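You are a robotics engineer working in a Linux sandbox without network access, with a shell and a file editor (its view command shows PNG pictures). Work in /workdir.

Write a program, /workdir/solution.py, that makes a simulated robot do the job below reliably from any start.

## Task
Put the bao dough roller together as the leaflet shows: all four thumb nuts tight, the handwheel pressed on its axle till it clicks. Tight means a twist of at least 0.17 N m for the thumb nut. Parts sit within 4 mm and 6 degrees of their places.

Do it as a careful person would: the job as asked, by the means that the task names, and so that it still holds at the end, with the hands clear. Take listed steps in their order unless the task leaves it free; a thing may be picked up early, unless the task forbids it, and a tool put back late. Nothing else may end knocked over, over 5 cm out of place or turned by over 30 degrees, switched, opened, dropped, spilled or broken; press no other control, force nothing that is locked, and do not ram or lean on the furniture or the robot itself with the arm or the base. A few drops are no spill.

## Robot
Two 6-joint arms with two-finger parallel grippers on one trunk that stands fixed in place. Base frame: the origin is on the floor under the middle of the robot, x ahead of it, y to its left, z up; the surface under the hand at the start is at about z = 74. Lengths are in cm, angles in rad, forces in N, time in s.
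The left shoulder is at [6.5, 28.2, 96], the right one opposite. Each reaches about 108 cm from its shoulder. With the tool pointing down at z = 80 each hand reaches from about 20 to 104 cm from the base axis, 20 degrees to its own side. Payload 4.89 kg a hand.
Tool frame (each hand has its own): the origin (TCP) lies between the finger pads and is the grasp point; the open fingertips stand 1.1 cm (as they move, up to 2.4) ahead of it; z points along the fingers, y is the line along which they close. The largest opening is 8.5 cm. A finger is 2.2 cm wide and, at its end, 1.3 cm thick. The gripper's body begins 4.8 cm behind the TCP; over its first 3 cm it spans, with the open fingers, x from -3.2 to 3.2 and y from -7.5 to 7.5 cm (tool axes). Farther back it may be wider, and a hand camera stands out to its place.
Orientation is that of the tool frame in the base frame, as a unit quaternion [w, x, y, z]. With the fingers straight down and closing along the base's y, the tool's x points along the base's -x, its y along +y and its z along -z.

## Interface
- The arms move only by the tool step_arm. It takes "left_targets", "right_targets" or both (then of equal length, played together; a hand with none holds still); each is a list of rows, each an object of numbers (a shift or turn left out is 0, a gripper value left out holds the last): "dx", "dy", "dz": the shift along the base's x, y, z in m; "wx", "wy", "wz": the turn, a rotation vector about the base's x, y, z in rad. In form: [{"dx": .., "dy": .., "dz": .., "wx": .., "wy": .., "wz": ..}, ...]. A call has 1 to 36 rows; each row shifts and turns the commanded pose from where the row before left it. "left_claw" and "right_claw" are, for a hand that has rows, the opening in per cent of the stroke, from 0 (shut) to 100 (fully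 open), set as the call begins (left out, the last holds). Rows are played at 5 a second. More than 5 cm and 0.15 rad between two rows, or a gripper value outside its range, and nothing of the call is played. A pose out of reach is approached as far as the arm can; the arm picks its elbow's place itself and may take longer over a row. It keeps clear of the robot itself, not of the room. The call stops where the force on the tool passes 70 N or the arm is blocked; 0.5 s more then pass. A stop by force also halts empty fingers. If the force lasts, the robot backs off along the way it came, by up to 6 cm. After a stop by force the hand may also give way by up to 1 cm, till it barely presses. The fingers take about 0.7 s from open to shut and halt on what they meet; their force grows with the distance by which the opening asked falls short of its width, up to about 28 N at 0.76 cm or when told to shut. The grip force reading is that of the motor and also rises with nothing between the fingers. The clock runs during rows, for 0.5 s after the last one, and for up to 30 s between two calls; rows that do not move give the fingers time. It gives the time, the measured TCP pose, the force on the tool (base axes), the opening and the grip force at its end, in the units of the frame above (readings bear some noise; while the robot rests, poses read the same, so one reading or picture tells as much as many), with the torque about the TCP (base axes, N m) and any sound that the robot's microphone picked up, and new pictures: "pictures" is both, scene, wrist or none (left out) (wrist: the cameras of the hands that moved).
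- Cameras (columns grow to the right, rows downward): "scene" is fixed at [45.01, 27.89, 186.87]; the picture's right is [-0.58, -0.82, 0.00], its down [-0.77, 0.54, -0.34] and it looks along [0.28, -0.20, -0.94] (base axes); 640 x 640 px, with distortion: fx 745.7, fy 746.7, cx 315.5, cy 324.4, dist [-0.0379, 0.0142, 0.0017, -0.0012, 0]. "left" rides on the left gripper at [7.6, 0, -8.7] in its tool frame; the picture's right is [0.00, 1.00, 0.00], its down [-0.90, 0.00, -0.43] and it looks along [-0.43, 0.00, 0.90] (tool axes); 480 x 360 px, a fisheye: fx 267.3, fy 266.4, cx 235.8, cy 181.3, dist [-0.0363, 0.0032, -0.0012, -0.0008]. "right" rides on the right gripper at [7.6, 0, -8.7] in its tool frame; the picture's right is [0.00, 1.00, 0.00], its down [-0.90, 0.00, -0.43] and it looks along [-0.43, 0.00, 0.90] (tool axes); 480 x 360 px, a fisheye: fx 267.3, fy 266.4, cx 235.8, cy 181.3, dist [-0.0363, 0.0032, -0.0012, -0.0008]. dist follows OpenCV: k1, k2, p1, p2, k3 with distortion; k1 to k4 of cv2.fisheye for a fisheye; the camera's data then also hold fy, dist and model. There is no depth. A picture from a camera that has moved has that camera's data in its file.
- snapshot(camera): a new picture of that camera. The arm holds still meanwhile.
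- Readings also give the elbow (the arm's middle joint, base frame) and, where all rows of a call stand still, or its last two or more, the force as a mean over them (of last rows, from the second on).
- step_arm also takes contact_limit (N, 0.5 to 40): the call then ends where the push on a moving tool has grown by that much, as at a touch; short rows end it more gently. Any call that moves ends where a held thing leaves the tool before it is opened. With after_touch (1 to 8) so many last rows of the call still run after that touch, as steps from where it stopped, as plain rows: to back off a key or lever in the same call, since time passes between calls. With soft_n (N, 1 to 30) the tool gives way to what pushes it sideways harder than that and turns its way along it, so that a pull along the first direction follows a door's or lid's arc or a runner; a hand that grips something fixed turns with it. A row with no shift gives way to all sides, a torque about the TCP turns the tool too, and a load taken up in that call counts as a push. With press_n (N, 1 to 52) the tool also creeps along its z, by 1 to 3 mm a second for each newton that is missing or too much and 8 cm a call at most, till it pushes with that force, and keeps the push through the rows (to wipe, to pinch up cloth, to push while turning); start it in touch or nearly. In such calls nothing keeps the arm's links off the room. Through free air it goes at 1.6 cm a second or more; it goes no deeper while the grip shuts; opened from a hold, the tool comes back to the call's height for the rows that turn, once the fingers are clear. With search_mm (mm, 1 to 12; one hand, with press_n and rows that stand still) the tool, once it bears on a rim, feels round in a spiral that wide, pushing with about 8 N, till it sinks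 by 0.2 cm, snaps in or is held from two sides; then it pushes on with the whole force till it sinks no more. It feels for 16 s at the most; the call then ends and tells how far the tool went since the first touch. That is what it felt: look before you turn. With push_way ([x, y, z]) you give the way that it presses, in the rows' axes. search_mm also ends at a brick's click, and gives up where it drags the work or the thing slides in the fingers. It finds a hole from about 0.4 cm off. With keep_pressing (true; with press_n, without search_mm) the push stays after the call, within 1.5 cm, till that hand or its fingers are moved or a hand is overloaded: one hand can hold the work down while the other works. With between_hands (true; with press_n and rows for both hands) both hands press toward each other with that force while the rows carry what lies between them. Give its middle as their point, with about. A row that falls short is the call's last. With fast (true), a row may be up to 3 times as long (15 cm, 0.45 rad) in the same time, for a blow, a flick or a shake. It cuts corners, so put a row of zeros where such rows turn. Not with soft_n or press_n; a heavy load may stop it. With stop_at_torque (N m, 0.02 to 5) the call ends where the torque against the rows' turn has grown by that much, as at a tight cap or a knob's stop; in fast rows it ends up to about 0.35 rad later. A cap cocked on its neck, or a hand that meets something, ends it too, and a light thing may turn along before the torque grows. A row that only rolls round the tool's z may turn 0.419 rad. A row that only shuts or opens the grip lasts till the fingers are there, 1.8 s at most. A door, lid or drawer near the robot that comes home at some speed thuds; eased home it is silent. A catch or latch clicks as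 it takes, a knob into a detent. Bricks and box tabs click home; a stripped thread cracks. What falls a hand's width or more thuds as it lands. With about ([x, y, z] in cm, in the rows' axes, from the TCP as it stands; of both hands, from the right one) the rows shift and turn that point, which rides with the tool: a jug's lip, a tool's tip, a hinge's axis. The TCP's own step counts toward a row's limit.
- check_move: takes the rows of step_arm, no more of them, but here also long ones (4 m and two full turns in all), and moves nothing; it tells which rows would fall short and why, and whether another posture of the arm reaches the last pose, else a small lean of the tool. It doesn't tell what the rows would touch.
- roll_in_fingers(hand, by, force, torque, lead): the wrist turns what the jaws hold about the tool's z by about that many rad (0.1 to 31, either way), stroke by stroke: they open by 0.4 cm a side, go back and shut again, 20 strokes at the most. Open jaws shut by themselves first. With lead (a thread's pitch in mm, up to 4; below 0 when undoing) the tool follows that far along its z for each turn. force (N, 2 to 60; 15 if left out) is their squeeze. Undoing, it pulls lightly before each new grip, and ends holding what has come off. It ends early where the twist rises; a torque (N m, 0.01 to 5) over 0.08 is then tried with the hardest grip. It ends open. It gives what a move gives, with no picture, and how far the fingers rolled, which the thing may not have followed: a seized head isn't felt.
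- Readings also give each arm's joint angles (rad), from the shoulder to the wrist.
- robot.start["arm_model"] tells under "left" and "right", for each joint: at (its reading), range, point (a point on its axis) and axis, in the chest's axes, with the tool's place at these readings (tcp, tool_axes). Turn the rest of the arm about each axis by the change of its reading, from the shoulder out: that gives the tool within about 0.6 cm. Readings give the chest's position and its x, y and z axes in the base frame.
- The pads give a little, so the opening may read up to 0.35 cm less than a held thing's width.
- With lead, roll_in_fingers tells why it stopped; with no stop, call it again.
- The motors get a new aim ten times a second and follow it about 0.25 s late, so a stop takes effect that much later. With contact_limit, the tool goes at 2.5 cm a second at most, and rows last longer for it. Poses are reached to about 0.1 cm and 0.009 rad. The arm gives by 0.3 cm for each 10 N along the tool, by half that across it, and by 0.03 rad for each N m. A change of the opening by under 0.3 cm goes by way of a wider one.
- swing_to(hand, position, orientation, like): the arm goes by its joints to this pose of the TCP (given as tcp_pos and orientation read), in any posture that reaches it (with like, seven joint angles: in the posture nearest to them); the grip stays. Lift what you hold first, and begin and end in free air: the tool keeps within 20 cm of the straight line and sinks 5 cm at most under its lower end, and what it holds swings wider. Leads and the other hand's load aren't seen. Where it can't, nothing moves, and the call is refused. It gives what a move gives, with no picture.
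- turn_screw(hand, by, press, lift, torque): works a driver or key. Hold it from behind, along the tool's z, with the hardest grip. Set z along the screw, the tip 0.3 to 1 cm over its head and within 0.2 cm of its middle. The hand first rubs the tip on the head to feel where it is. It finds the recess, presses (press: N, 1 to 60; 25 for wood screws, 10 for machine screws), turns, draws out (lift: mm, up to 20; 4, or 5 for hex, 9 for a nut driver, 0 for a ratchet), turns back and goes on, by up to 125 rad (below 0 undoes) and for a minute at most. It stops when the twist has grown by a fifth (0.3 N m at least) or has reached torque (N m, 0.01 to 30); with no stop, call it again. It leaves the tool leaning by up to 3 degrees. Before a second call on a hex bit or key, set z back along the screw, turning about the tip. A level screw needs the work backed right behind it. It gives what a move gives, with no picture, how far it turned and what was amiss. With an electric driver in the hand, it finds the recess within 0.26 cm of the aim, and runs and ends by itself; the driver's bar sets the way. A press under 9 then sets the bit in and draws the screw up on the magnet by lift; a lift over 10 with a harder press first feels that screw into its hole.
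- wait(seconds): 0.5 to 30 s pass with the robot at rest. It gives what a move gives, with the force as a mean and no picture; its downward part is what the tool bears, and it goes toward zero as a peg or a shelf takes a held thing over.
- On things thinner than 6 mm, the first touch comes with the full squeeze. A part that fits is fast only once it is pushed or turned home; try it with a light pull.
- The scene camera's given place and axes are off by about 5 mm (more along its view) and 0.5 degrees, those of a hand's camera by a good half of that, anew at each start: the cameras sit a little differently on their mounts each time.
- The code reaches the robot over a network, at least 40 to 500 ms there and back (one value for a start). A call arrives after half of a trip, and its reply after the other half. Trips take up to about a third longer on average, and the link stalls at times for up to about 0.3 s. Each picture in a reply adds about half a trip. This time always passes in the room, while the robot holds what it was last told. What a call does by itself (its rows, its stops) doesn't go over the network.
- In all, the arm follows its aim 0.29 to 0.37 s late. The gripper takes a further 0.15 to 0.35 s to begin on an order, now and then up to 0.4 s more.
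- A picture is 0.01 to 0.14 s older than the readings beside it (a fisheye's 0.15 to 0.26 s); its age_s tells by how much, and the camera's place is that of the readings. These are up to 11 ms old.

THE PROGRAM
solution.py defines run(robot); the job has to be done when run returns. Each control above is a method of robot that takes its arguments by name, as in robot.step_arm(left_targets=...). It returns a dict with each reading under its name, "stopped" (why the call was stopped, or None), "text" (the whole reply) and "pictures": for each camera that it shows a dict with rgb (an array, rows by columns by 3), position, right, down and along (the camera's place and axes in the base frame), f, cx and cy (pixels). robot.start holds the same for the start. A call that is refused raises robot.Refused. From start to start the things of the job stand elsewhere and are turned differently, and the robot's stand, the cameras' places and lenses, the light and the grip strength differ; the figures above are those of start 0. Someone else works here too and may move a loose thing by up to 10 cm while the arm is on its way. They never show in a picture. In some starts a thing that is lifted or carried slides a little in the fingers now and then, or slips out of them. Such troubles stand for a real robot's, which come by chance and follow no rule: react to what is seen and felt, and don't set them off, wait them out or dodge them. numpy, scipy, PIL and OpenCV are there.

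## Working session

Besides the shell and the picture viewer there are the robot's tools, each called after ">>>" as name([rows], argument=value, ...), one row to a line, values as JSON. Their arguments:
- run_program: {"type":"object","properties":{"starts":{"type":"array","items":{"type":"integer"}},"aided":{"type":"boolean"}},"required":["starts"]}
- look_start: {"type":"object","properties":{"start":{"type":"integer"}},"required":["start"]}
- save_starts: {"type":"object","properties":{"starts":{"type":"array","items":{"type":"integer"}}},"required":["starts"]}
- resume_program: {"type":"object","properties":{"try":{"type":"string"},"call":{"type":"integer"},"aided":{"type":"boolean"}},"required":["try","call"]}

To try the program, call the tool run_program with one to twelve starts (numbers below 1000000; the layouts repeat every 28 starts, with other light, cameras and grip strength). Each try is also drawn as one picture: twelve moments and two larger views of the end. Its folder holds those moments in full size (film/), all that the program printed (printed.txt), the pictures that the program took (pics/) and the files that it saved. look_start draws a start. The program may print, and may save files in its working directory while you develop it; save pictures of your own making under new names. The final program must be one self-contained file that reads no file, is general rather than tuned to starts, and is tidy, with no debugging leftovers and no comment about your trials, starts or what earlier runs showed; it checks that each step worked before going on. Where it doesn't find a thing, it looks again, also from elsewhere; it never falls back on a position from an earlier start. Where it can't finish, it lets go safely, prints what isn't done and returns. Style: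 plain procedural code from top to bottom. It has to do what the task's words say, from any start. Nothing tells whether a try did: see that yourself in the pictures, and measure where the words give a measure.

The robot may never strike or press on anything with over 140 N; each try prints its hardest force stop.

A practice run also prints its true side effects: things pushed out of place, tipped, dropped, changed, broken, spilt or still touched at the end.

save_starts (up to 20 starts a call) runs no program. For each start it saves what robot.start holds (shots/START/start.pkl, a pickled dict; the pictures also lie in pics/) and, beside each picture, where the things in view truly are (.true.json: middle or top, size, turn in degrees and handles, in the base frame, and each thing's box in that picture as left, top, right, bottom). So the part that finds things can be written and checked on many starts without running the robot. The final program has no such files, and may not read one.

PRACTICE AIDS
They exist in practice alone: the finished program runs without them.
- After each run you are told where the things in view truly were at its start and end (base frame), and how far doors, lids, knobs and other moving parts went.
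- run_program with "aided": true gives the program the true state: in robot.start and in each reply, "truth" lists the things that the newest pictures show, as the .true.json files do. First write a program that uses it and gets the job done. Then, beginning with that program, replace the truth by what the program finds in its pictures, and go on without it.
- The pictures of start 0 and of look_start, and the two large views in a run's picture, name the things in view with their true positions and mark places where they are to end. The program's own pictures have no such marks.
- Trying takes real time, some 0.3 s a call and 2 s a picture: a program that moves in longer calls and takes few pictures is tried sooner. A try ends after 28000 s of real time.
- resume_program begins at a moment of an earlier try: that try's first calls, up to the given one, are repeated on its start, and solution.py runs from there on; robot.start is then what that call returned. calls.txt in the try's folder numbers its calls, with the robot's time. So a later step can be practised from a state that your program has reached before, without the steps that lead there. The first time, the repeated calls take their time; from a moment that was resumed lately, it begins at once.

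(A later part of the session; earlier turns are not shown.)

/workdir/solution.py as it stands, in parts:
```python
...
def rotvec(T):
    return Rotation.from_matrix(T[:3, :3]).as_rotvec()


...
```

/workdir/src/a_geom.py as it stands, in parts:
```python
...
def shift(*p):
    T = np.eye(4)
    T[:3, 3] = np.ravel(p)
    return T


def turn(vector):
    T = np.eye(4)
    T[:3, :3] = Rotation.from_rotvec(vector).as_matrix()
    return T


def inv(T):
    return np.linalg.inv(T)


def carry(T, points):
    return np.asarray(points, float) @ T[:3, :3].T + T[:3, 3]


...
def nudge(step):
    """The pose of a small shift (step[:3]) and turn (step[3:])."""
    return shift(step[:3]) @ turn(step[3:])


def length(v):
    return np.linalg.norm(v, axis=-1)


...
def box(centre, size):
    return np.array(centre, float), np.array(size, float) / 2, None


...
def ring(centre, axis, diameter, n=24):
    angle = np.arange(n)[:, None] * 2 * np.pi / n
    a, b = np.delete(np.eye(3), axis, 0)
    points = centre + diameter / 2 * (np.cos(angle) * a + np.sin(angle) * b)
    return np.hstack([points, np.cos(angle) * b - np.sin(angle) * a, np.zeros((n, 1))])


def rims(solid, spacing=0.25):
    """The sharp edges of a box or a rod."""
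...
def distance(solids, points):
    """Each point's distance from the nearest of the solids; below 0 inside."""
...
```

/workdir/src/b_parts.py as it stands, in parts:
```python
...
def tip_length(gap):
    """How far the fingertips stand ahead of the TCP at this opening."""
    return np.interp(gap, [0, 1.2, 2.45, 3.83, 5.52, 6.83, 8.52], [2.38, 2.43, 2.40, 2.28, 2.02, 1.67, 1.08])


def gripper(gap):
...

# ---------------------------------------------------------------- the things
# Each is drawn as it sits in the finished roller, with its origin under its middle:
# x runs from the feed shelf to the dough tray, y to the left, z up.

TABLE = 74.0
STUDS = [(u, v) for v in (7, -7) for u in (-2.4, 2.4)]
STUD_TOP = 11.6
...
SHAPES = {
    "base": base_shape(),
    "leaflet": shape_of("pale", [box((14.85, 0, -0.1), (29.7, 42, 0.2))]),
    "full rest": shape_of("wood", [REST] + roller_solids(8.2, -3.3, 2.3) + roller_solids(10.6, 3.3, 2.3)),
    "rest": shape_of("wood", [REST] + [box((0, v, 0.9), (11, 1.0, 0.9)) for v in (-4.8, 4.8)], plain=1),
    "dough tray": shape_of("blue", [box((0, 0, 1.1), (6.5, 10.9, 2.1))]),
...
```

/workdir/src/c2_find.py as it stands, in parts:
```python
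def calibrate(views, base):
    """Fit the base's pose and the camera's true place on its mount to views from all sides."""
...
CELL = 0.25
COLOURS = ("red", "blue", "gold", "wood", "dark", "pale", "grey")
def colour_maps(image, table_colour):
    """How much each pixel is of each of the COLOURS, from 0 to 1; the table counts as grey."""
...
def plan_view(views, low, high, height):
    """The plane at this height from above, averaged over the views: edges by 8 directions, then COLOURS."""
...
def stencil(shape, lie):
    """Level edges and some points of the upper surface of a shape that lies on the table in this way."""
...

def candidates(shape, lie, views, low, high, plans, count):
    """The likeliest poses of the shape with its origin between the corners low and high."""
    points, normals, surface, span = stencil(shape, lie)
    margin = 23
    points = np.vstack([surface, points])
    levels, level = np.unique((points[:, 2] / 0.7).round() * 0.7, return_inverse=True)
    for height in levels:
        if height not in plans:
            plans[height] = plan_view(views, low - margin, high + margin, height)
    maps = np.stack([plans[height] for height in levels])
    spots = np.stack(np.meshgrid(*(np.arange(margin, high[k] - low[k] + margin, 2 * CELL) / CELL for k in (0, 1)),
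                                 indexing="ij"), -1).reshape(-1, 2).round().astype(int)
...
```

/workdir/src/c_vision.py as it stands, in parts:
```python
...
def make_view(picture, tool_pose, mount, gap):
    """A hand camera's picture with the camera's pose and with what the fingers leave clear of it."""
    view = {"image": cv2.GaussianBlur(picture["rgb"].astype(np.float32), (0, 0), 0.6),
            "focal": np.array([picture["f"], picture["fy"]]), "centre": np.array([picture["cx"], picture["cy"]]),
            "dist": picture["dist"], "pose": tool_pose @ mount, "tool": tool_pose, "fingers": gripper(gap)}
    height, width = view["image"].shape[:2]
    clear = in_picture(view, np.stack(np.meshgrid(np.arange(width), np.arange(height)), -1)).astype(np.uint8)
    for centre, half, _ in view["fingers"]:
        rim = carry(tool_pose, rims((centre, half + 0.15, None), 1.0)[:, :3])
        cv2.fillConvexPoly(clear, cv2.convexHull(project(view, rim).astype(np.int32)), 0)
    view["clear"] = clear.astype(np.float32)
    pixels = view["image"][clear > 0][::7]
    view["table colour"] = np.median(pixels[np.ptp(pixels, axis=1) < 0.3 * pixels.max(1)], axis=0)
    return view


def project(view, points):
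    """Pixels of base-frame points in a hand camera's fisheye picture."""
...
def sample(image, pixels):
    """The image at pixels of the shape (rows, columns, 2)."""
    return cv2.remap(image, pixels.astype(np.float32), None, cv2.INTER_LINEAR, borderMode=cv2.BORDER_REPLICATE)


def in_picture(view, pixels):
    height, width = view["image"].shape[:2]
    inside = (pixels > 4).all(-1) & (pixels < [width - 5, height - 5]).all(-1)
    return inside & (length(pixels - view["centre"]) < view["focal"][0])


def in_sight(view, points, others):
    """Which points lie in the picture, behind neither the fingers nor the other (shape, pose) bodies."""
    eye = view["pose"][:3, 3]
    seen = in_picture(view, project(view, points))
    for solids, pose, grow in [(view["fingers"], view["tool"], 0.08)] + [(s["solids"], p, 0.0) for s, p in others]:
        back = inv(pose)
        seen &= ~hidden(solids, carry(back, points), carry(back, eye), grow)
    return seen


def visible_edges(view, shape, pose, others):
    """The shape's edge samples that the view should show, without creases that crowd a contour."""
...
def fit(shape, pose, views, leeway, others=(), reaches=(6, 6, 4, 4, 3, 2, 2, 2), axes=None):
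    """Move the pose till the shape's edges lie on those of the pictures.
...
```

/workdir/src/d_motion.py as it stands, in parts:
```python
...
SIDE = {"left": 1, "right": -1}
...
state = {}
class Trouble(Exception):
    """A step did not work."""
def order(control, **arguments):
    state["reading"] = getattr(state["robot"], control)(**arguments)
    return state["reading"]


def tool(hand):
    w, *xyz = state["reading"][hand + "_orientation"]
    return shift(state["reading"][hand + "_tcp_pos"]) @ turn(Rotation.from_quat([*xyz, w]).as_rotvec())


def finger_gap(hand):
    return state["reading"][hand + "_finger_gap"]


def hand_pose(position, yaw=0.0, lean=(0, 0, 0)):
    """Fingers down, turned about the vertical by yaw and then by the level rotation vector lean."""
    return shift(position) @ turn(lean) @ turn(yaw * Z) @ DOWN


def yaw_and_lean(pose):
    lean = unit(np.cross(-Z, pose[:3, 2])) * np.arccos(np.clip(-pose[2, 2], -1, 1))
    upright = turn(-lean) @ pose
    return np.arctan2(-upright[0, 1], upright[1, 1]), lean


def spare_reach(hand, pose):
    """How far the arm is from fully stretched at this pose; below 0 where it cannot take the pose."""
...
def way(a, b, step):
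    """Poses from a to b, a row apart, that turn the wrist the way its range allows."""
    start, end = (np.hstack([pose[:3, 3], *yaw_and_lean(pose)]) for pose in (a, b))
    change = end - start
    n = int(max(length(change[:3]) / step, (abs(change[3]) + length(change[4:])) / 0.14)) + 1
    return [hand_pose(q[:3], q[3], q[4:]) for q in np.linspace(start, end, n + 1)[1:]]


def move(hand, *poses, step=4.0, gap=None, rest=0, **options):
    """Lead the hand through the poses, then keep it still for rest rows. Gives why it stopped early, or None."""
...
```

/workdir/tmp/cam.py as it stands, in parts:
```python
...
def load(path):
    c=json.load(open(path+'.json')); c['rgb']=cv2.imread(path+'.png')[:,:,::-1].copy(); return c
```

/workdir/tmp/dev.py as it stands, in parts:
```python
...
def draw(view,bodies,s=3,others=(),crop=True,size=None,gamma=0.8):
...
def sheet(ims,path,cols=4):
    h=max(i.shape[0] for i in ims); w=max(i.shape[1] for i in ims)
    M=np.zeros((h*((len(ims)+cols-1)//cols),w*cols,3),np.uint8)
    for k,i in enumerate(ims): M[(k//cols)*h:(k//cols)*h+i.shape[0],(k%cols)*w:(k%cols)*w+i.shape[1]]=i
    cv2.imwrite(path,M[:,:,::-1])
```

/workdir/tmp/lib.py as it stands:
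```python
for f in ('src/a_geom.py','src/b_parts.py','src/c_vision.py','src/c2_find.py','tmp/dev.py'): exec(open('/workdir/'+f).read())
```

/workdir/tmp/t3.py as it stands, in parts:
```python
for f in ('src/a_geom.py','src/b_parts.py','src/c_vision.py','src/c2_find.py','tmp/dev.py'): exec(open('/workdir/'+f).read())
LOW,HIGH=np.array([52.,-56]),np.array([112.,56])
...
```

View /workdir/tmp/a.png

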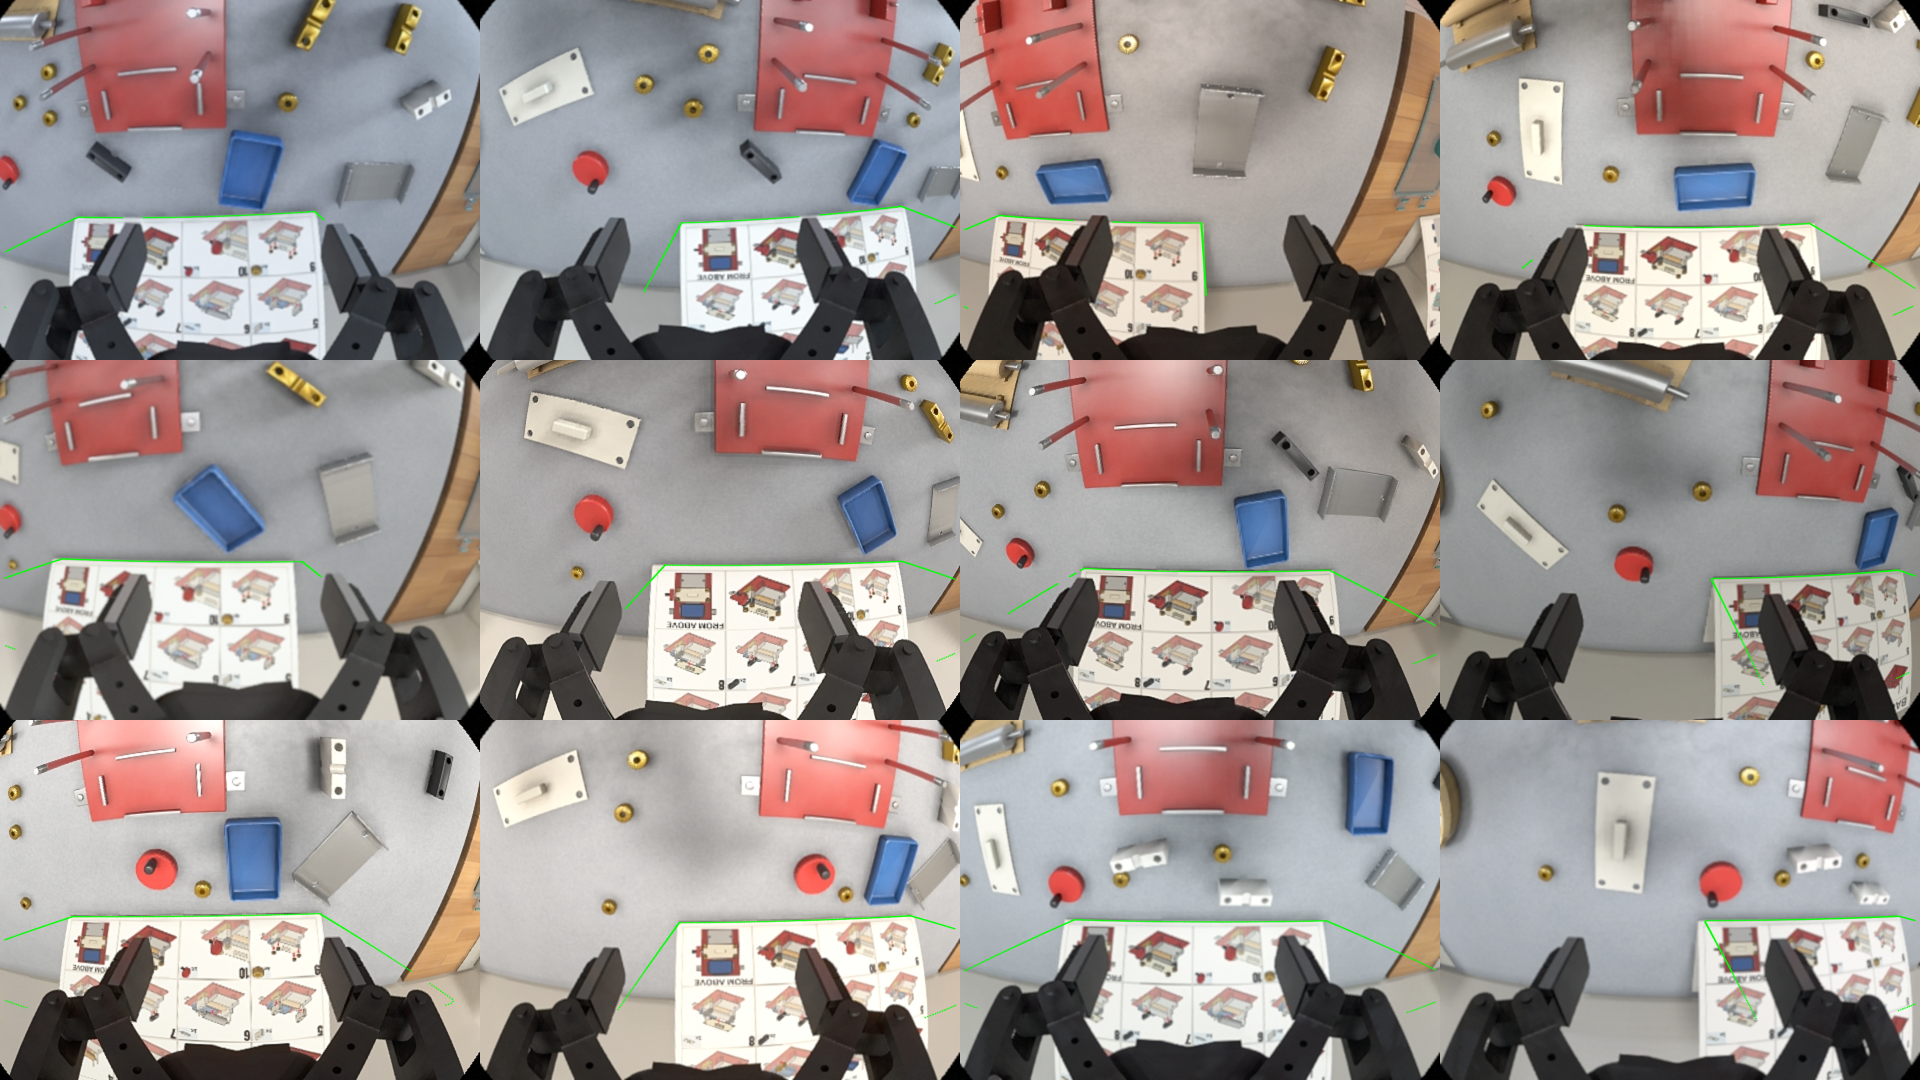

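```bash
cd /workdir; sed -i 's/    margin = 23$/    margin = 13/' src/c2_find.py
cat > tmp/t4.py <<'EOF'
exec(open('tmp/lib.py').read())
ims=[]
LOW,HIGH=np.array([52.,-56]),np.array([112.,56])
DEBUG=1
truth,V,B=pickle.load(open(f'tmp/views3.pkl','rb'))
SV=V[:4]+V[7:11]
plans={}
C=candidates(SHAPES['thumb nut'],np.eye(4),SV,LOW,HIGH,plans,14)
P=shift(80.1,4.6,74)
for v in SV:
    px=project(v,P[:3,3]+Z*1.4)
    if in_picture(v,px[None])[0]:
        ims.append(draw(v,[(SHAPES['thumb nut'],P)],s=8,size=240,gamma=1))
        c=sample(v['image'],project(v,carry(P,ring((0,0,1.4),2,1.5,8)[:,:3]))[None])[0]
        print(c.mean(0),v['table colour'],colour_maps(c,v['table colour']).mean(0))
pl=plans[1.4]
for k in (10,): ims.append(cv2.resize(np.dstack([pl[...,k]]*3)*255,(480,240)).astype(np.uint8)[:, :])
sheet(ims,'tmp/a.png',4)
EOF
python3 tmp/t4.py | cut -c1-360
```

```text
      cand [ 90.5 -39. ] 140 0.88
      cand [ 97. -21.] 140 0.88
      cand [ 64.  -17.5] -20 0.85
      cand [73.  29.5] -140 0.76
      cand [73.  25.5] 160 0.74
      cand [73. 28.] -140 0.73
      cand [85.  26.5] -20 0.71
      cand [80.   4.5] 80 0.67
      cand [80.5 28. ] -20 0.62
      cand [82.  27.5] 60 0.61
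      cand [83.5 27. ] -40 0.56
      cand [72.5 31. ] -100 0.35
      cand [72.5 24. ] 120 0.33
      cand [85. 28.] -80 0.28
[128.135  97.935  48.357] [159.643 144.396 134.084] [0.    0.    0.812 1.    0.025 0.    0.   ]
[139.568 107.338  54.22 ] [153.285 145.961 140.533] [0.    0.    0.753 1.    0.008 0.    0.   ]
[234.794 214.119 151.347] [160.383 152.333 146.589] [0.    0.    0.26  0.715 0.    0.282 0.282]
[153.672 116.445  48.941] [164.102 148.909 139.202] [0.    0.    0.964 1.    0.    0.    0.   ]
[135.162  88.636  59.385] [160.248 153.911 148.312] [0.297 0.    0.358 0.527 0.033 0.    0.   ]
[222.314 195.106  98.292] [174.168 171.38  167.919] [0.    0.    0.841 1.    0.    0.    0.   ]
[144.553 113.065  50.208] [159.646 150.134 141.059] [0.    0.    0.982 1.    0.    0.    0.   ]
```

View /workdir/tmp/a.png

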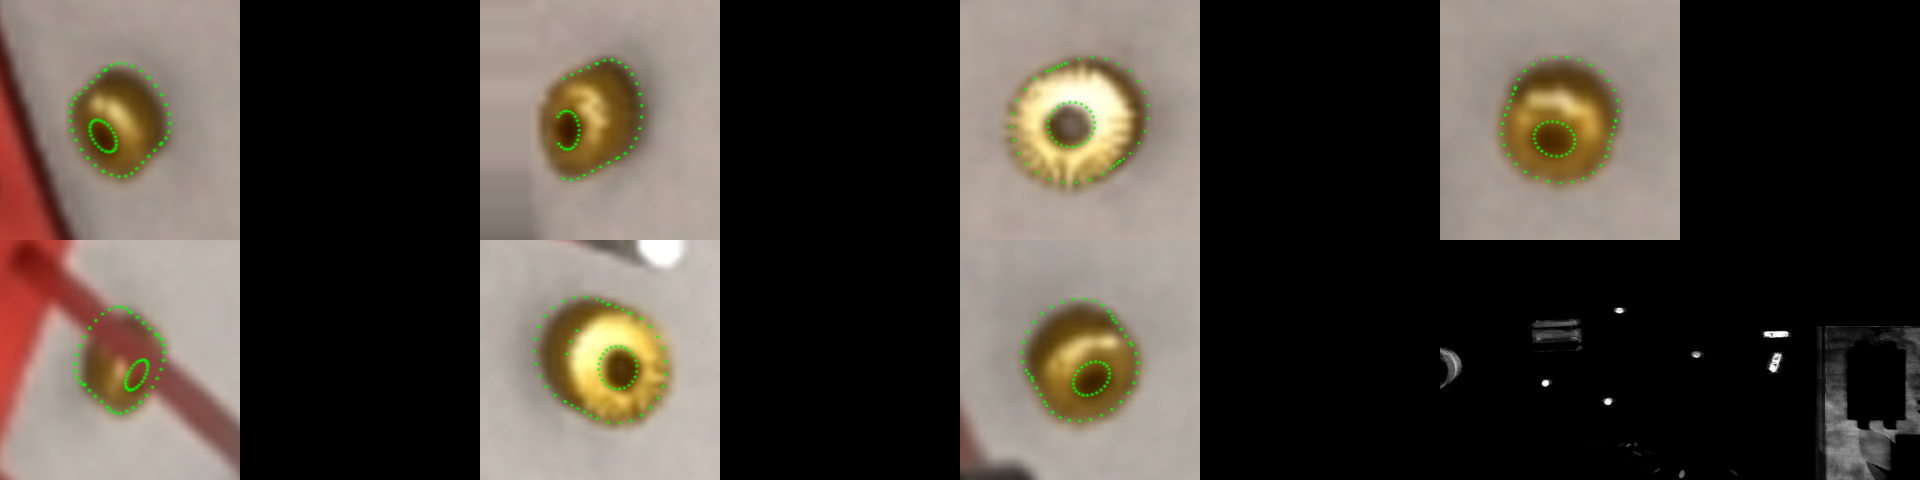

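```bash
cd /workdir; python3 - <<'EOF'
import re
p='src/c_vision.py'; s=open(p).read()
s=s.replace('''    """Which points lie in the picture, behind neither the fingers nor the other (shape, pose) bodies."""''','''    """Which points lie in the picture, behind neither the fingers nor the other things."""''')
s=s.replace('''[(s["solids"], p, 0.0) for s, p in others]:''','''[(t["solids"], t["pose"], 0) for t in others]:''')
s=s.replace('''"dist": picture["dist"], "pose": tool_pose @ mount, "tool": tool_pose, "fingers": gripper(gap)}
''','''"dist": picture["dist"], "pose": tool_pose @ mount, "tool": tool_pose, "fingers": gripper(gap)}
    view["rgb"] = picture["rgb"]  #dev
''')
open(p,'w').write(s)

p='src/c2_find.py'; s=open(p).read()
i=s.index('def candidates')
s=s[:i]+'''def gap_to(things, points):
    """Each point's distance from the nearest of the things."""
    return np.min([np.full(len(points), 99.0)] + [distance(t["solids"], carry(inv(t["pose"]), points)) for t in things], 0)


def candidates(shape, lie, yaws, area, taken, count):
    """The likeliest poses of the shape in the area, apart from the things that have taken their places."""
    points, normals, surface, span = stencil(shape, lie)
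    low, high, margin = area["low"], area["high"], 13
    points = np.vstack([surface, points])
    levels, level = np.unique((points[:, 2] / 0.7).round() * 0.7, return_inverse=True)
    for height in levels:
        if height not in area:
            area[height] = plan_view(area["views"], low - margin, high + margin, height)
    maps = np.stack([area[height] for height in levels])
    spots = np.stack(np.meshgrid(*(np.arange(low[k], high[k], 2 * CELL) for k in (0, 1)), TABLE + 0.4), -1).reshape(-1, 3)
    spots = spots[gap_to(taken, spots) > 0.6]
    strides = np.array(maps.strides) // maps.itemsize
    starts, n = ((spots[:, :2] - low + margin) / CELL).round().astype(int) @ strides[1:3], len(surface)
    best, best_yaw = np.zeros(len(spots)), np.zeros(len(spots))
    for yaw in np.linspace(-yaws, yaws, int(yaws * (3.2 * min(span, 12) + 2.5)) + 1):
        cells = (carry(turn(yaw * Z), points)[:, :2] / CELL).round().astype(int)
        channel = np.r_[[8 + COLOURS.index(shape["colour"])] * n, ((normals + yaw) * 8 / np.pi).round().astype(int) % 8]
        index = level * strides[0] + cells @ strides[1:3] + channel
        colour = maps.take(starts[:, None] + index[:n], mode="clip").mean(1)
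        likely = np.flatnonzero(colour > 0.3)
        score = colour[likely] * maps.take(starts[likely, None] + index[n:], mode="clip").mean(1)
        better = score > best[likely]
        best[likely[better]], best_yaw[likely[better]] = score[better], yaw
    found = []
    while len(found) < count and best.max() > 0.1:
        k = best.argmax()
        found.append((best[k], shift(*spots[k, :2], TABLE) @ turn(best_yaw[k] * Z) @ lie))
        best[length(spots - spots[k]) < 1.2] = 0
    return found


def find(name, area, taken, lie=np.eye(4), yaws=np.pi):
    """The thing of this name that fits the area's pictures best, or None."""
    shape, best = SHAPES[name], None
    for score, pose in candidates(shape, lie, yaws, area, taken, 4):
        pose, support = fit(shape, pose, area["views"], (1, 1, 0, 0, 0, 0.3), taken, (7, 5, 4, 3, 2, 2))
        dev.log("    candidate", name, pose[:2, 3], round(score, 2), round(support, 2), level=2)  #dev
        if support > 0.42 and (best is None or support * score > best["merit"]):
            best = {**shape, "name": name, "pose": pose, "merit": support * score, "fitted": False}
    return best
'''
open(p,'w').write(s)

p='src/b_parts.py'; s=open(p).read()
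s=s.replace('''

# ---------------------------------------------------------------- the things''','''

# The gripper's body, the camera with its bracket, and the wrist.
HAND = [box((0, 0, -6.4), (6.4, 8, 3.2)), box((8.05, 0, -9.95), (3.5, 3.6, 3.3)),
        box((0.5, 0, -10.3), (12, 3.6, 4)), box((0, 0, -17), (7.6, 7.6, 18))]


# ---------------------------------------------------------------- the things''')
open(p,'w').write(s)
EOF
cat > src/e_plan.py <<'EOF'


# ---------------------------------------------------------------- choosing how to hold and carry

QUARTER = np.pi / 2
HIGH = TABLE + STUD_TOP + 7.0

# Where the fingers may close on each part: the point between them, the closing line's turn from the part's y,
# the width, the height that the fingertips keep, and how much worse this hold is than the best.
HOLDS = {
    "dough tray": [((0, 0, 1.7), QUARTER, 6.6, 1.0, 0)] + [((0, v, 1.5), 0, 0.3, 0.8, 2) for v in (-5.4, 5.4)],
    "feed shelf": [((0, 0, 0.4), QUARTER, 7.2, 0.08, 0)] + [((0, v, 1.4), 0, 0.3, 0.6, 3) for v in (-5.85, 5.85)],
    "brass block": [((0, 0, 2.0), 0, 1.6, 1.3, 0), ((0, 0, 1.8), QUARTER, 6.6, 0.6, 2)],
    "white block": [((0, 0, 3.0), 0, 1.6, 2.3, 0), ((0, 0, 2.8), QUARTER, 6.6, 1.6, 2)],
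    "black block": [((0, 0, 1.9), 0, 1.6, 1.3, 0), ((0, 0, 1.6), QUARTER, 6.6, 0.5, 2)],
    "wooden roller": [((0, 0, 1.8), QUARTER, 3.6, 0.8, 0)],
    "steel roller": [((0, -0.1, 1.8), QUARTER, 3.6, 0.8, 0)],
    "finger guard": [((0, 0, 1.3), QUARTER, 1.4, 0.6, 0), ((0, 0, 1.3), 0, 5.0, 0.6, 1)],
    "thumb nut": [((0, 0, 0.8), yaw, 2.2, 0.2, 0) for yaw in np.arange(6) * np.pi / 6],
    "handwheel": [((0, 0, 1.1), yaw, 5.6, 0.15, 0) for yaw in np.arange(6) * np.pi / 6],
}


def lifted(pose, by):
    return shift(0, 0, by) @ pose


def aloft(pose):
    return lifted(pose, max(0, HIGH - pose[2, 3]))


def others(thing):
    return [t for t in state["things"] if t is not thing]


def within_reach(hand, pose):
    return min(spare_reach(hand, pose), spare_reach(hand, aloft(pose))) > 1.2


def room(pose, gap, things):
    """The least distance from the hand at this pose to the things and, the fingers apart, to the table."""
    solids = gripper(gap) + HAND
    own = np.vstack([rims(solid, 0.5)[:, :3] for solid in solids])
    points = carry(pose, own)
    near = [t for t in things if gap_to([t], pose[None, :3, 3])[0] < 16]
    return min(points[own[:, 2] < -3, 2].min() - TABLE, gap_to(near, points).min(),
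               *(distance(solids, carry(inv(pose) @ t["pose"], t["edges"][:, :3])).min() for t in near))


def grips(name):
    """All ways to hold a part: the tool's pose in the part's frame, the width and a cost."""
    found = []
    for point, yaw, width, floor, cost in HOLDS[name]:
        for tilt in np.radians([0, -8, 8, -15, 15, -22, 22, -30, 30, -38, 38]):
            depth = (point[2] - floor - 1.1 * abs(np.sin(tilt))) / np.cos(tilt)
            for flip in (0, np.pi):
                pose = hand_pose(point, yaw + flip) @ turn(tilt * Y) @ shift(0, 0, depth - tip_length(width))
                found.append({"pose": pose, "width": width, "tilt": abs(tilt), "cost": cost + 4 * abs(tilt)})
    return found


def awkward(hand, pose):
    """A cost for a wrist turned far round, for reaching across and for a stretched arm."""
    return (0.1 * yaw_and_lean(pose)[0] ** 2 - 0.01 * SIDE[hand] * pose[1, 3]
            + 0.1 * max(0, 4 - spare_reach(hand, aloft(pose))))


def opening(pose, width, things):
    """The widest of some openings that leaves the fingers room to come down at this pose, or None."""
    for spare, need in ((1.8, 0.5), (1.2, 0.4), (0.7, 0.2)):
        gap = min(width + spare, 8.5)
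        if room(pose, gap, things) > need:
            return gap
    return None


def ways_to_take(thing, pose):
    """(cost, hand, grip) for all grips that a hand can reach with the thing at this pose, the best first."""
    ways = [(grip["cost"] + awkward(hand, pose @ grip["pose"]), hand, grip)
            for grip in grips(thing["name"]) for hand in SIDE if within_reach(hand, pose @ grip["pose"])]
    return sorted(ways, key=lambda way: way[0])


def release_height(thing, seat, grip, most):
    """How far over its seat the thing must be let go so that the hand keeps clear, or None if over most."""
    for height in np.arange(0, most + 0.01, 0.2):
        if room(lifted(seat @ grip["pose"], height), min(grip["width"] + 0.5, 8.5), others(thing)) > 0.12:
            return height
    return None


def plan_direct(thing, step):
    """A hand and a grip that take the thing from where it is to its seat, or None."""
    ways = [(cost + awkward(hand, seat @ grip["pose"]), hand, grip, seat)
            for cost, hand, grip in ways_to_take(thing, thing["pose"]) if step["suits"](grip)
            for seat in step["seats"] if within_reach(hand, seat @ grip["pose"])]
    for cost, hand, grip, seat in sorted(ways, key=lambda way: way[0])[:40]:
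        gap = opening(thing["pose"] @ grip["pose"], grip["width"], others(thing))
        height = None if gap is None else release_height(thing, seat, grip, step["drop"])
        if height is not None:
            return {"hand": hand, "grip": grip, "gap": gap, "seat": seat, "drop": height, "entry": step["entry"]}
    return None


def plan_halfway(thing, step):
    """A hand and a grip that take the thing to a free spot from which it can go straight to its seat, or None."""
    base, rest = state["base"]["left"], others(thing)
    body = thing["edges"][::3, :3]
    spots = [base @ shift(u, v, 0) @ turn(yaw * Z) for u in range(-14, 13, 2) for v in range(-34, 35, 2)
             for yaw in np.arange(8) * np.pi / 4]
    spots.sort(key=lambda spot: length(spot[:2, 3] - base[:2, 3]) + 0.3 * length(spot[:2, 3] - thing["pose"][:2, 3]))
    centres = np.array([spot[:3, 3] for spot in spots]) + 0.5 * Z
    spots = [spot for spot, free in zip(spots, gap_to(rest, centres)) if free > 4]
    takes = []
    for cost, hand, grip in ways_to_take(thing, thing["pose"]):
        gap = opening(thing["pose"] @ grip["pose"], grip["width"], rest)
        if gap is not None:
            takes.append((hand, grip, gap))
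        if len(takes) == 4:
            break
    for spot in spots:
        if gap_to(rest, carry(spot, body)).min() > 2.5:
            for hand, grip, gap in takes:
                if (within_reach(hand, spot @ grip["pose"]) and room(spot @ grip["pose"], gap, rest) > 1
                        and plan_direct_from(thing, spot, step)):
                    return {"hand": hand, "grip": grip, "gap": gap, "seat": spot, "drop": 0, "entry": 0.5}
    return None


def plan_direct_from(thing, pose, step):
    was, thing["pose"] = thing["pose"], pose
    plan = plan_direct(thing, step)
    thing["pose"] = was
    return plan


def steps(base):
    """The leaflet's steps: the part, its seats, the height over them at which it first meets something,
    how far it may be left to slide home, and which grips suit."""
    def step(name, place, entry, yaws=(0, np.pi), drop=0.0, suits=lambda grip: grip["cost"] - 4 * grip["tilt"] < 1.5):
        return {"name": name, "seats": [base @ place @ turn(yaw * Z) for yaw in yaws], "entry": entry,
                "drop": drop, "suits": suits}

    def upright(grip):
        return grip["cost"] == 0

    def blocks(name, z, drop):
        return [step(name, shift(0, v, z), STUD_TOP - z, drop=drop, suits=upright) for v in (7, -7)]

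    return [step("dough tray", shift(7.48, 0, 0.8), 0.7),
            step("feed shelf", shift(-7.1, 0, 4.6), 1.3),
            *blocks("brass block", 0.8, 3.2),
            step("wooden roller", shift(0, 0, 1.6), 1.8),
            *blocks("white block", 3.4, 0.6),
            step("steel roller", shift(0, 0, 5.6), 1.8, yaws=[0]),
            *blocks("black block", 7.4, 1.2),
            step("finger guard", shift(0, 0, 9.8), STUD_TOP - 9.8),
            *[step("thumb nut", shift(u, v, 10.2), STUD_TOP - 10.2, yaws=np.arange(12) * np.pi / 6, suits=upright)
              for u, v in STUDS],
            step("handwheel", shift(0, -9.5, 7.4) @ turn(QUARTER * X) @ turn(-QUARTER * Z), 0, yaws=[0],
                 suits=lambda grip: grip["tilt"] > 0.5 and abs(grip["pose"][1, 1]) > 0.99 and grip["pose"][0, 2] > 0)]
EOF
cat > tmp/devlib.py <<'EOF'
import pickle, time, types, sys
np.set_printoptions(precision=3, suppress=True, linewidth=200)
dev = types.SimpleNamespace(level=1, n=0, t0=time.time(), lines=[])
def _log(*a, level=1):
    t = state.get("reading", {}).get("t", 0) if "state" in globals() else 0
    with open("log.txt", "a") as f:
        print(f"[{t:7.1f} c{dev.n}]", *a, file=f)
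dev.log = _log
def _draw(view, bodies, s=3, others=(), crop=True, size=None, gamma=0.8):
    im = cv2.resize((255 * (view['rgb'] / 255.) ** gamma).astype(np.uint8), None, fx=s, fy=s, interpolation=cv2.INTER_CUBIC)
    allp = []
    for shape, pose in bodies:
        e = visible_edges(view, shape, pose, others)
        if not len(e): continue
        px = (project(view, carry(pose, e[:, :3])) + 0.5) * s - 0.5; allp.append(px)
        for p in px: cv2.circle(im, (int(p[0] * 8), int(p[1] * 8)), 8, (0, 255, 0), -1, cv2.LINE_AA, 3)
    if crop and allp:
        a = np.vstack(allp); c = (a.min(0) + a.max(0)) / 2; r = (a.max(0) - a.min(0)).max() / 2 + 20 * s
        im = cv2.getRectSubPix(im, (int(2 * r), int(2 * r)), (float(c[0]), float(c[1])))
    if size: im = cv2.resize(im, (size, size) if crop else (size, size * 3 // 4), interpolation=cv2.INTER_AREA)
    return im
dev.draw = _draw
def _sheet(ims, path, cols=4):
    h = max(i.shape[0] for i in ims); w = max(i.shape[1] for i in ims)
    M = np.zeros((h * ((len(ims) + cols - 1) // cols), w * cols, 3), np.uint8)
    for k, i in enumerate(ims): M[(k // cols) * h:(k // cols) * h + i.shape[0], (k % cols) * w:(k % cols) * w + i.shape[1]] = i
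    cv2.imwrite(path, M[:, :, ::-1])
dev.sheet = _sheet
EOF
cat > tmp/lib.py <<'EOF'
import re
for f in ('src/a_geom.py','tmp/devlib.py','src/b_parts.py','src/c_vision.py','src/c2_find.py','src/d_motion.py','src/e_plan.py'): exec(compile(open('/workdir/'+f).read(),f,'exec'))
dev.log=lambda *a,level=1: print(*a) if level<=dev.level else None
draw,sheet=dev.draw,dev.sheet
import glob,json
MOUNT=nudge(np.array([7.63,0,-8.68,-0.3487,-0.3487,1.5415]))
def loadpic(path):
    c=json.load(open(path+'.json')); c['rgb']=cv2.imread(path+'.png')[:,:,::-1].copy(); return c
def truth_pose(q):
    n=q['name']; yaw=np.radians(q['yaw']); c=np.array(q['centre'])
    if 'block' in n or n in('dough tray','feed shelf','finger guard'): yaw+=np.pi/2
    P=shift(c[0],c[1],74.5 if 'roller' in n else 74)@turn(yaw*Z)
    if n=='steel roller': P=P@shift(0,1.2,0)
    return P
EOF
ls shots/0 shots/0/pics; python3 -c "
import json;d=json.load(open('/workdir/shots/0/pics/000_scene.true.json'));print(type(d));print(d if isinstance(d,dict) and len(str(d))<600 else str(d)[:600])"
```

```text
shots/0:
pics
start.pkl

shots/0/pics:
000_left.json
000_left.png
000_left.true.json
000_right.json
000_right.png
000_right.true.json
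000_scene.json
000_scene.png
000_scene.true.json
<class 'dict'>
{'time_s': 0.0, 'things': [{'name': 'brass block', 'centre': [65.8, 44.2, 75.3], 'size': [1.6, 6.6, 2.6], 'yaw': 128.0, 'tilt': 0, 'foot_top_z': [74.0, 76.6], 'box': [109, 523, 154, 548]}, {'name': 'brass block', 'centre': [77.6, 19.2, 75.3], 'size': [1.6, 6.6, 2.6], 'yaw': -84.0, 'tilt': 0, 'foot_top_z': [74.0, 76.6], 'box': [218, 351, 255, 393]}, {'name': 'white block', 'centre': [65.4, 20.6, 76.0], 'size': [1.6, 6.6, 4.0], 'yaw': 90.0, 'tilt': 0, 'foot_top_z': [74.0, 78.0], 'box': [255, 418, 291, 465]}, {'name': 'white block', 'centre': [82.6, 29.7, 76.0], 'size': [1.6, 6.6, 4.0], 'yaw': -1
```

```bash
cd /workdir; cat tmp/cam.py | head -40; cat > tmp/t6.py <<'EOF'
exec(open('tmp/lib.py').read())
import importlib.util
from scipy import ndimage
def base_from_scene(s):
    c=loadpic(f'shots/{s}/pics/000_scene')
    rgb=c['rgb'].astype(float); m=(rgb[...,0]>1.6*rgb[...,1])&(rgb[...,0]>60)&(rgb[...,1]<1.25*rgb[...,2])
    m=ndimage.binary_closing(m,iterations=3)
    lab,n=ndimage.label(m); k=np.argmax(np.bincount(lab.ravel())[1:])+1
    yy,xx=np.nonzero(lab==k); px=np.stack([xx,yy],1).astype(float)[:,None]
    K=np.array([[c['f'],0,c['cx']],[0,c['fy'],c['cy']],[0,0,1]])
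    n=cv2.undistortPoints(px,K,np.array(c['dist']))[:,0]
    ray=n[:,:1]*c['right']+n[:,1:]*c['down']+c['along']
    P=c['position']+ray*((74.8-c['position'][2])/ray[:,2:])
    lo,hi=np.percentile(P[:,:2],0.5,0),np.percentile(P[:,:2],99.5,0)
    return hi[0]-11.5,(lo[1]+hi[1])/2,hi-lo
out={}
for s in range(28):
    x,y,size=base_from_scene(s)
    T=[]
    for cam in ('scene','left','right'):
        for q in json.load(open(f'shots/{s}/pics/000_{cam}.true.json'))['things']:
            if not any(q['centre']==t['centre'] for t in T): T.append(q)
    print(s,round(x,1),round(y,1),size.round(1),len(T),end=' | ')
    out[s]=(x,y,T)
pickle.dump(out,open('tmp/layouts.pkl','wb'))
EOF
python3 tmp/t6.py
```

```text
import numpy as np, cv2, json
def rays(cam, px):
    px=np.asarray(px,float).reshape(-1,1,2)
    K=np.array([[cam['f'],0,cam['cx']],[0,cam['fy'],cam['cy']],[0,0,1.]])
    d=np.array(cam['dist'],float)
    n=(cv2.fisheye.undistortPoints(px,K,d) if cam['model']=='fisheye' else cv2.undistortPoints(px,K,d)).reshape(-1,2)
    return n[:,:1]*np.array(cam['right'])+n[:,1:]*np.array(cam['down'])+np.array(cam['along'])
def on_z(cam,px,z):
    r=rays(cam,px); p=np.array(cam['position'])
    return p+r*((z-p[2])/r[:,2:])
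def project(cam,P):
    P=np.asarray(P,float); sh=P.shape[:-1]; P=P.reshape(-1,3)-np.array(cam['position'])
    x=P@np.array(cam['right']); y=P@np.array(cam['down']); z=P@np.array(cam['along'])
    d=cam['dist']
    if cam['model']=='fisheye':
        r=np.hypot(x,y)+1e-12; th=np.arctan2(r,z); t2=th*th
        s=th*(1+t2*(d[0]+t2*(d[1]+t2*(d[2]+t2*d[3]))))/r
        u,v=x*s,y*s
    else:
        a,b=x/z,y/z; r2=a*a+b*b; k=1+r2*(d[0]+r2*(d[1]+r2*d[4]))
        u=a*k+2*d[2]*a*b+d[3]*(r2+2*a*a); v=b*k+d[2]*(r2+2*b*b)+2*d[3]*a*b
    return np.stack([u*cam['f']+cam['cx'],v*cam['fy']+cam['cy']],-1).reshape(sh+(2,))
def tri(cams,pxs):
    A=np.zeros((3,3)); b=np.zeros(3)
    for c,p in zip(cams,pxs):
        r=rays(c,p)[0]; r/=np.linalg.norm(r); M=np.eye(3)-np.outer(r,r); A+=M; b+=M@np.array(c['position'])
    return np.linalg.solve(A,b)
def load(path):
    c=json.load(open(path+'.json')); c['rgb']=cv2.imread(path+'.png')[:,:,::-1].copy(); return c
0 75.5 1.8 [22.8 17.9] 16 | 1 73.2 9.7 [22.4 21.1] 16 | 2 73.6 0.2 [22.1 23.1] 16 | 3 78.0 -12.8 [20.1 22.3] 16 | 4 75.3 14.2 [22.4 20.7] 16 | 5 74.2 2.8 [22.  17.3] 16 | 6 77.0 -1.8 [22.5 21.5] 16 | 7 78.8 0.5 [22.4 20.9] 16 | 8 74.3 6.6 [13.5 17.2] 16 | 9 74.6 0.4 [17.2 20.3] 16 | 10 74.3 -1.3 [22.3 23.7] 16 | 11 71.8 4.2 [22.  22.2] 16 | 12 75.8 2.7 [22.6 22. ] 16 | 13 73.8 -1.5 [22.1 20.8] 16 | 14 73.4 0.9 [22.1 21.5] 16 | 15 72.9 5.5 [22.4 23.6] 16 | 16 74.0 5.2 [22.2 22.3] 16 | 17 74.4 5.6 [22.2 23.3] 16 | 18 74.2 8.1 [22.1 19.9] 16 | 19 80.3 7.4 [22.4 17.5] 16 | 20 74.3 5.2 [22.2 23.3] 16 | 21 73.9 7.0 [22.2 17.8] 16 | 22 74.2 2.4 [21.6 17.1] 16 | 23 75.1 -12.0 [22.4 23.5] 16 | 24 80.2 1.2 [22.4 19.8] 16 | 25 73.8 -0.1 [22.2 23.1] 16 | 26 80.0 -4.0 [22.2 21.7] 16 | 27 73.2 11.5 [21.7 17. ] 16 | 
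```

```bash
cd /workdir; python3 - <<'EOF'
p='src/d_motion.py'; s=open(p).read()
s=s.replace('''    state["reading"] = getattr(state["robot"], control)(**arguments)
''','''    state["reading"] = getattr(state["robot"], control)(**arguments)
    dev.n += 1  #dev
''')
open(p,'w').write(s)
EOF
cat > src/f_look.py <<'EOF'


# ---------------------------------------------------------------- looking round

PARTS = ["finger guard", "feed shelf", "dough tray", "handwheel"] + ["brass block", "white block", "black block"] * 2 \
    + ["thumb nut"] * 4
AREA = {"low": np.array([52.0, -56.0]), "high": np.array([114.0, 56.0])}


def go(hand, *poses, **options):
    stopped = move(hand, *poses, **options)
    if stopped:
        raise Trouble(f"the {hand} hand was stopped: {stopped}")


def travel(hand, pose, **options):
    """Up, across above everything, and down to the pose."""
    go(hand, aloft(state["aim"][hand]), aloft(pose), pose, **options)


def view_of(hand, reading):
    w, *xyz = reading[hand + "_orientation"]
    pose = shift(reading[hand + "_tcp_pos"]) @ turn(Rotation.from_quat([*xyz, w]).as_rotvec())
    view = make_view(reading["pictures"][hand], pose, state["mount"][hand], reading[hand + "_finger_gap"])
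    dev.views.append((dev.n, hand, view))  #dev
    return view


def look(hand, *poses, **options):
    go(hand, *poses, rest=2, pictures="wrist", **options)
    return view_of(hand, state["reading"])


def use(hand):
    """Park the other hand."""
    other = "left" if hand == "right" else "right"
    parked = hand_pose((54, 44 * SIDE[other], 102))
    if length(tool(other)[:3, 3] - parked[:3, 3]) > 1:
        travel(other, parked)


def sweep(hand):
    """Readings with pictures of this hand's half of the table."""
    use(hand)
    readings = []
    for x, y, lean in ((68, 38, 0), (88, 37, 0.2), (86, 12, 0.2), (68, 12, 0)):
        travel(hand, hand_pose((x, y * SIDE[hand], 97), 0, -lean * Y), gap=8.5, rest=2, pictures="wrist")
        readings.append(state["reading"])
    return readings


def survey():
    """Find the base, calibrate each hand's camera on it, and find the leaflet and the parts."""
    views, base = [], None
    for hand, side in SIDE.items():
        readings = sweep(hand)
        if base is None:
            base = find("base", {**AREA, "views": [view_of(hand, r) for r in readings]}, [], yaws=0.6)
        for dx, dy, yaw, tilt in ((0, 0, QUARTER * side, 0.1), (-2, 0, 0, 0), (0, 3 * side, -QUARTER * side, -0.2)):
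            look(hand, hand_pose(base["pose"][:3, 3] + [dx, dy, 16], yaw) @ turn(tilt * Y))
            readings.append(state["reading"])
        state["base"][hand], correction, support = calibrate([view_of(hand, r) for r in readings], base["pose"])
        dev.log("calibrated", hand, state["base"][hand][:2, 3], rotvec(state["base"][hand]), correction[:3, 3], support)  #dev
        state["mount"][hand] = state["mount"][hand] @ correction
        base["pose"] = state["base"][hand]
        views += [view_of(hand, r) for r in readings[:4]]
    area, things = {**AREA, "views": views}, state["things"]
    things.append(base)
    things.append(find("leaflet", area, things, turn(-np.pi / 3 * Y), 0.3))
    rest = find("full rest", area, things)
    things.append({**SHAPES["rest"], "name": "rest", "pose": rest["pose"]})
    for name, x in (("wooden roller", -3.3), ("steel roller", 3.3)):
        things.append({**SHAPES[name], "name": name, "pose": rest["pose"] @ shift(x, 0, 0.5), "fitted": False})
    for name in PARTS:
        things.append(find(name, area, things, yaws=np.pi if name == "handwheel" else QUARTER))
    for t in things: dev.log("found", t["name"], t["pose"][:3, 3], dev.err(t), round(t.get("merit", 0), 2))  #dev
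EOF
cat > src/g_act.py <<'EOF'


# ---------------------------------------------------------------- handling

ON_TABLE = (0.5, 0.5, 0, 0, 0, 0.1)
IN_HAND = (0.2, 0.02, 0.2, 0.003, 0.08, 0.003)


def settle(hand, pose):
    """Bring the hand to the pose as exactly as it will go."""
    for _ in range(5):
        go(hand, pose, rest=1)
        miss = inv(pose) @ tool(hand)
        if length(miss[:3, 3]) < 0.04 and length(rotvec(miss)) < 0.005:
            break
    dev.log("    settled", _, miss[:3, 3], rotvec(miss))  #dev


def sight(thing, views, leeway=ON_TABLE, reaches=(9, 6, 4, 4, 3, 2, 2, 2)):
    """Correct the thing's pose from new views. Gives how far it was off."""
    pose, support = fit(thing, thing["pose"], views, leeway, others(thing), reaches)
    off = length(pose[:3, 3] - thing["pose"][:3, 3])
    dev.log("    sight", thing["name"], pose[:3, 3], "off", round(off, 3), "support", round(support, 2), dev.err({**thing, "pose": pose}))  #dev
    dev.overlay(views[-1], thing, pose, f"s{support:.2f} o{off:.2f}")  #dev
    if support < 0.4:
        raise Trouble(f"the {thing['name']} is not where it was")
    thing["pose"] = pose
    return off


def pick(thing, plan):
    """Take the thing. Gives its pose in the tool's frame."""
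    hand, grip = plan["hand"], plan["grip"]
    use(hand)
    travel(hand, aloft(thing["pose"] @ grip["pose"]), gap=plan["gap"])
    sight(thing, [look(hand, lifted(thing["pose"] @ grip["pose"], 6))])
    go(hand, lifted(thing["pose"] @ grip["pose"], 3.5))
    sight(thing, [look(hand, thing["pose"] @ grip["pose"], step=0.5, contact_limit=6)])
    settle(hand, thing["pose"] @ grip["pose"])
    go(hand, gap=0, rest=1)
    view = look(hand)
    dev.log("    gap", finger_gap(hand), state["reading"][hand + "_gripper_force"], state["reading"][hand + "_force"])  #dev
    if not max(grip["width"] - 0.6, 0.03) < finger_gap(hand) < grip["width"] + 0.3:
        dev.log("    BAD GAP")  #dev
    sight(thing, [view], reaches=(4, 4, 3, 2, 2, 2))
    return inv(tool(hand)) @ thing["pose"]


def in_hand(hand, thing, held, view):
    """The held thing's pose in the tool's frame as the view shows it."""
    pose, support = fit(thing, view["tool"] @ held, [view], IN_HAND, (), (6, 4, 4, 3, 2, 2, 2), view["tool"])
    now = inv(view["tool"]) @ pose
    dev.log("    in hand", (now - held)[:3, 3], rotvec(now @ inv(held)), "support", round(support, 2), "gap", finger_gap(hand), dev.err({**thing, "pose": pose}))  #dev
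    dev.overlay(view, thing, pose, f"h{support:.2f}")  #dev
    return now


def put(thing, plan, held):
    hand, seat = plan["hand"], plan["seat"]
    go(hand, lifted(tool(hand), 2), step=1)
    travel(hand, aloft(seat @ inv(held)))
    held = in_hand(hand, thing, held, look(hand, lifted(seat, plan["entry"] + 1) @ inv(held), step=2))
    settle(hand, lifted(seat, plan["entry"] + 0.3) @ inv(held))
    for height, step in ((max(plan["entry"] - 0.7, plan["drop"]), 0.15), (plan["drop"] + 0.4, 0.5), (plan["drop"] - 0.05, 0.15)):
        if (tool(hand) @ held)[2, 3] > seat[2, 3] + height:
            stopped = move(hand, lifted(seat, height) @ inv(held), step=step, contact_limit=6)
            dev.log("    down", (inv(seat) @ tool(hand) @ held)[:3, 3], state["reading"][hand + "_force"], stopped)  #dev
            if stopped:
                break
    if (tool(hand) @ held)[2, 3] > seat[2, 3] + plan["drop"] + 0.3:
        raise Trouble(f"the {thing['name']} does not go down")
    go(hand, gap=min(plan["grip"]["width"] + 0.5, 8.5), rest=1)
    go(hand, lifted(tool(hand), 2), step=1)
    thing["pose"] = seat
    sight(thing, [look(hand, lifted(tool(hand), 4))], (0.3, 0.3, 0.3, 0.03, 0.03, 0.03))


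def do_step(step):
    loose = [t for t in state["things"] if t["name"] == step["name"] and not t["fitted"]]
    thing = min(loose, key=lambda t: length(t["pose"][:3, 3] - step["seats"][0][:3, 3]))
    dev.log("STEP", step["name"], thing["pose"][:3, 3])  #dev
    dev.save(step)  #dev
    plan = plan_direct(thing, step)
    if plan is None:
        plan = plan_halfway(thing, step)
        dev.plan("halfway", plan)  #dev
        put(thing, plan, pick(thing, plan))
        plan = plan_direct(thing, step)
    dev.plan("direct", plan)  #dev
    plan["seat"] = state["base"][plan["hand"]] @ inv(state["base"]["left"]) @ plan["seat"]
    put(thing, plan, pick(thing, plan))
    thing["fitted"] = True


def run(robot):
    state.update(robot=robot, reading=robot.start, aim={}, mount={}, base={}, things=[])
    for hand in SIDE:
        state["aim"][hand] = tool(hand)
        state["mount"][hand] = nudge(np.array([7.63, 0, -8.68, -0.3487, -0.3487, 1.5415]))
    first = dev.resume()  #dev
    if first is None:  #dev
        survey()
    for step in steps(state["base"]["left"])[first or 0:dev.last]:
        do_step(step)
EOF
cat >> tmp/devlib.py <<'EOF'
dev.views = []
dev.tiles = []
dev.last = None
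def _truth_pose(q):
    n = q['name']; yaw = np.radians(q['yaw']); c = np.array(q['centre'])
    return c
def _err(t):
    T = state["reading"].get("truth") or []
    T = [q for q in T if q["name"] == t["name"]]
    if not T: return ""
    h = {"dough tray": 1.1, "feed shelf": 1.0, "brass block": 1.3, "white block": 2, "black block": 1.2, "wooden roller": 1.8,
         "steel roller": 1.8, "finger guard": 1.0, "thumb nut": 0.7, "handwheel": 2.1}[t["name"]]
    c = carry(t["pose"], [0, -1.2 * (t["name"] == "steel roller"), h])
    q = min(T, key=lambda q: length(c - q["centre"]))
    return f"err {(c - q['centre']).round(2)} tilt {q['tilt']}"
dev.err = _err
def _overlay(view, shape, pose, text):
    im = _draw(view, [(shape, pose)], s=3, size=320)
    cv2.putText(im, f"c{dev.n} {text}", (3, 14), 0, 0.5, (255, 0, 255), 1, cv2.LINE_AA)
    cv2.imwrite(f"o{dev.n:04d}_{len(dev.tiles):03d}.jpg", im[:, :, ::-1]); dev.tiles.append(0)
dev.overlay = _overlay
def _plan(kind, p):
    if p is None: return dev.log("  plan", kind, None)
    dev.log("  plan", kind, p["hand"], "tilt", round(np.degrees(p["grip"]["tilt"])), "width", p["grip"]["width"], "gap", round(p["gap"], 1), "drop", round(p["drop"], 1), "seat", p["seat"][:3, 3])
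dev.plan = _plan
dev.k = 0
def _save(step):
    keep = {k: v for k, v in state.items() if k not in ("robot", "reading", "things")}
    keep["things"] = [{k: v for k, v in t.items() if k not in ("solids", "edges")} for t in state["things"]]
    pickle.dump((dev.k, dev.n, keep), open(f"state{dev.k:02d}_c{dev.n}.pkl", "wb")); dev.k += 1
dev.save = _save
def _resume():
    if not RESUME: return None
    dev.k, dev.n, keep = pickle.load(open(RESUME, "rb"))
    keep["things"] = [{**SHAPES[t["name"]], **t} for t in keep["things"]]
    state.update(keep)
    return dev.k
dev.resume = _resume
EOF
cat > tmp/build.py <<'EOF'
import sys,glob,re
# usage: build.py [final] [last=N] [resume=path] [extra=file]
opt=dict(a.split('=') if '=' in a else (a,1) for a in sys.argv[1:])
files=['a_geom','b_parts','c_vision','c2_find','d_motion','e_plan','f_look','g_act']
src=[open(f'/workdir/src/{f}.py').read() for f in files]
if 'final' in opt:
    text=''.join(l for l in ''.join(src).splitlines(True) if not l.rstrip().endswith('#dev'))
else:
    text=src[0]+'\n'+open('/workdir/tmp/devlib.py').read()+f"\nRESUME={opt.get('resume')!r}\ndev.last={opt.get('last')}\n"+''.join(src[1:])
    if 'extra' in opt: text+='\n'+open(opt['extra']).read()
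open('/workdir/solution.py','w').write(text)
compile(text,'solution.py','exec')
print(len(text.splitlines()),'lines')
EOF
python3 tmp/build.py last=11
```

```text
985 lines
```

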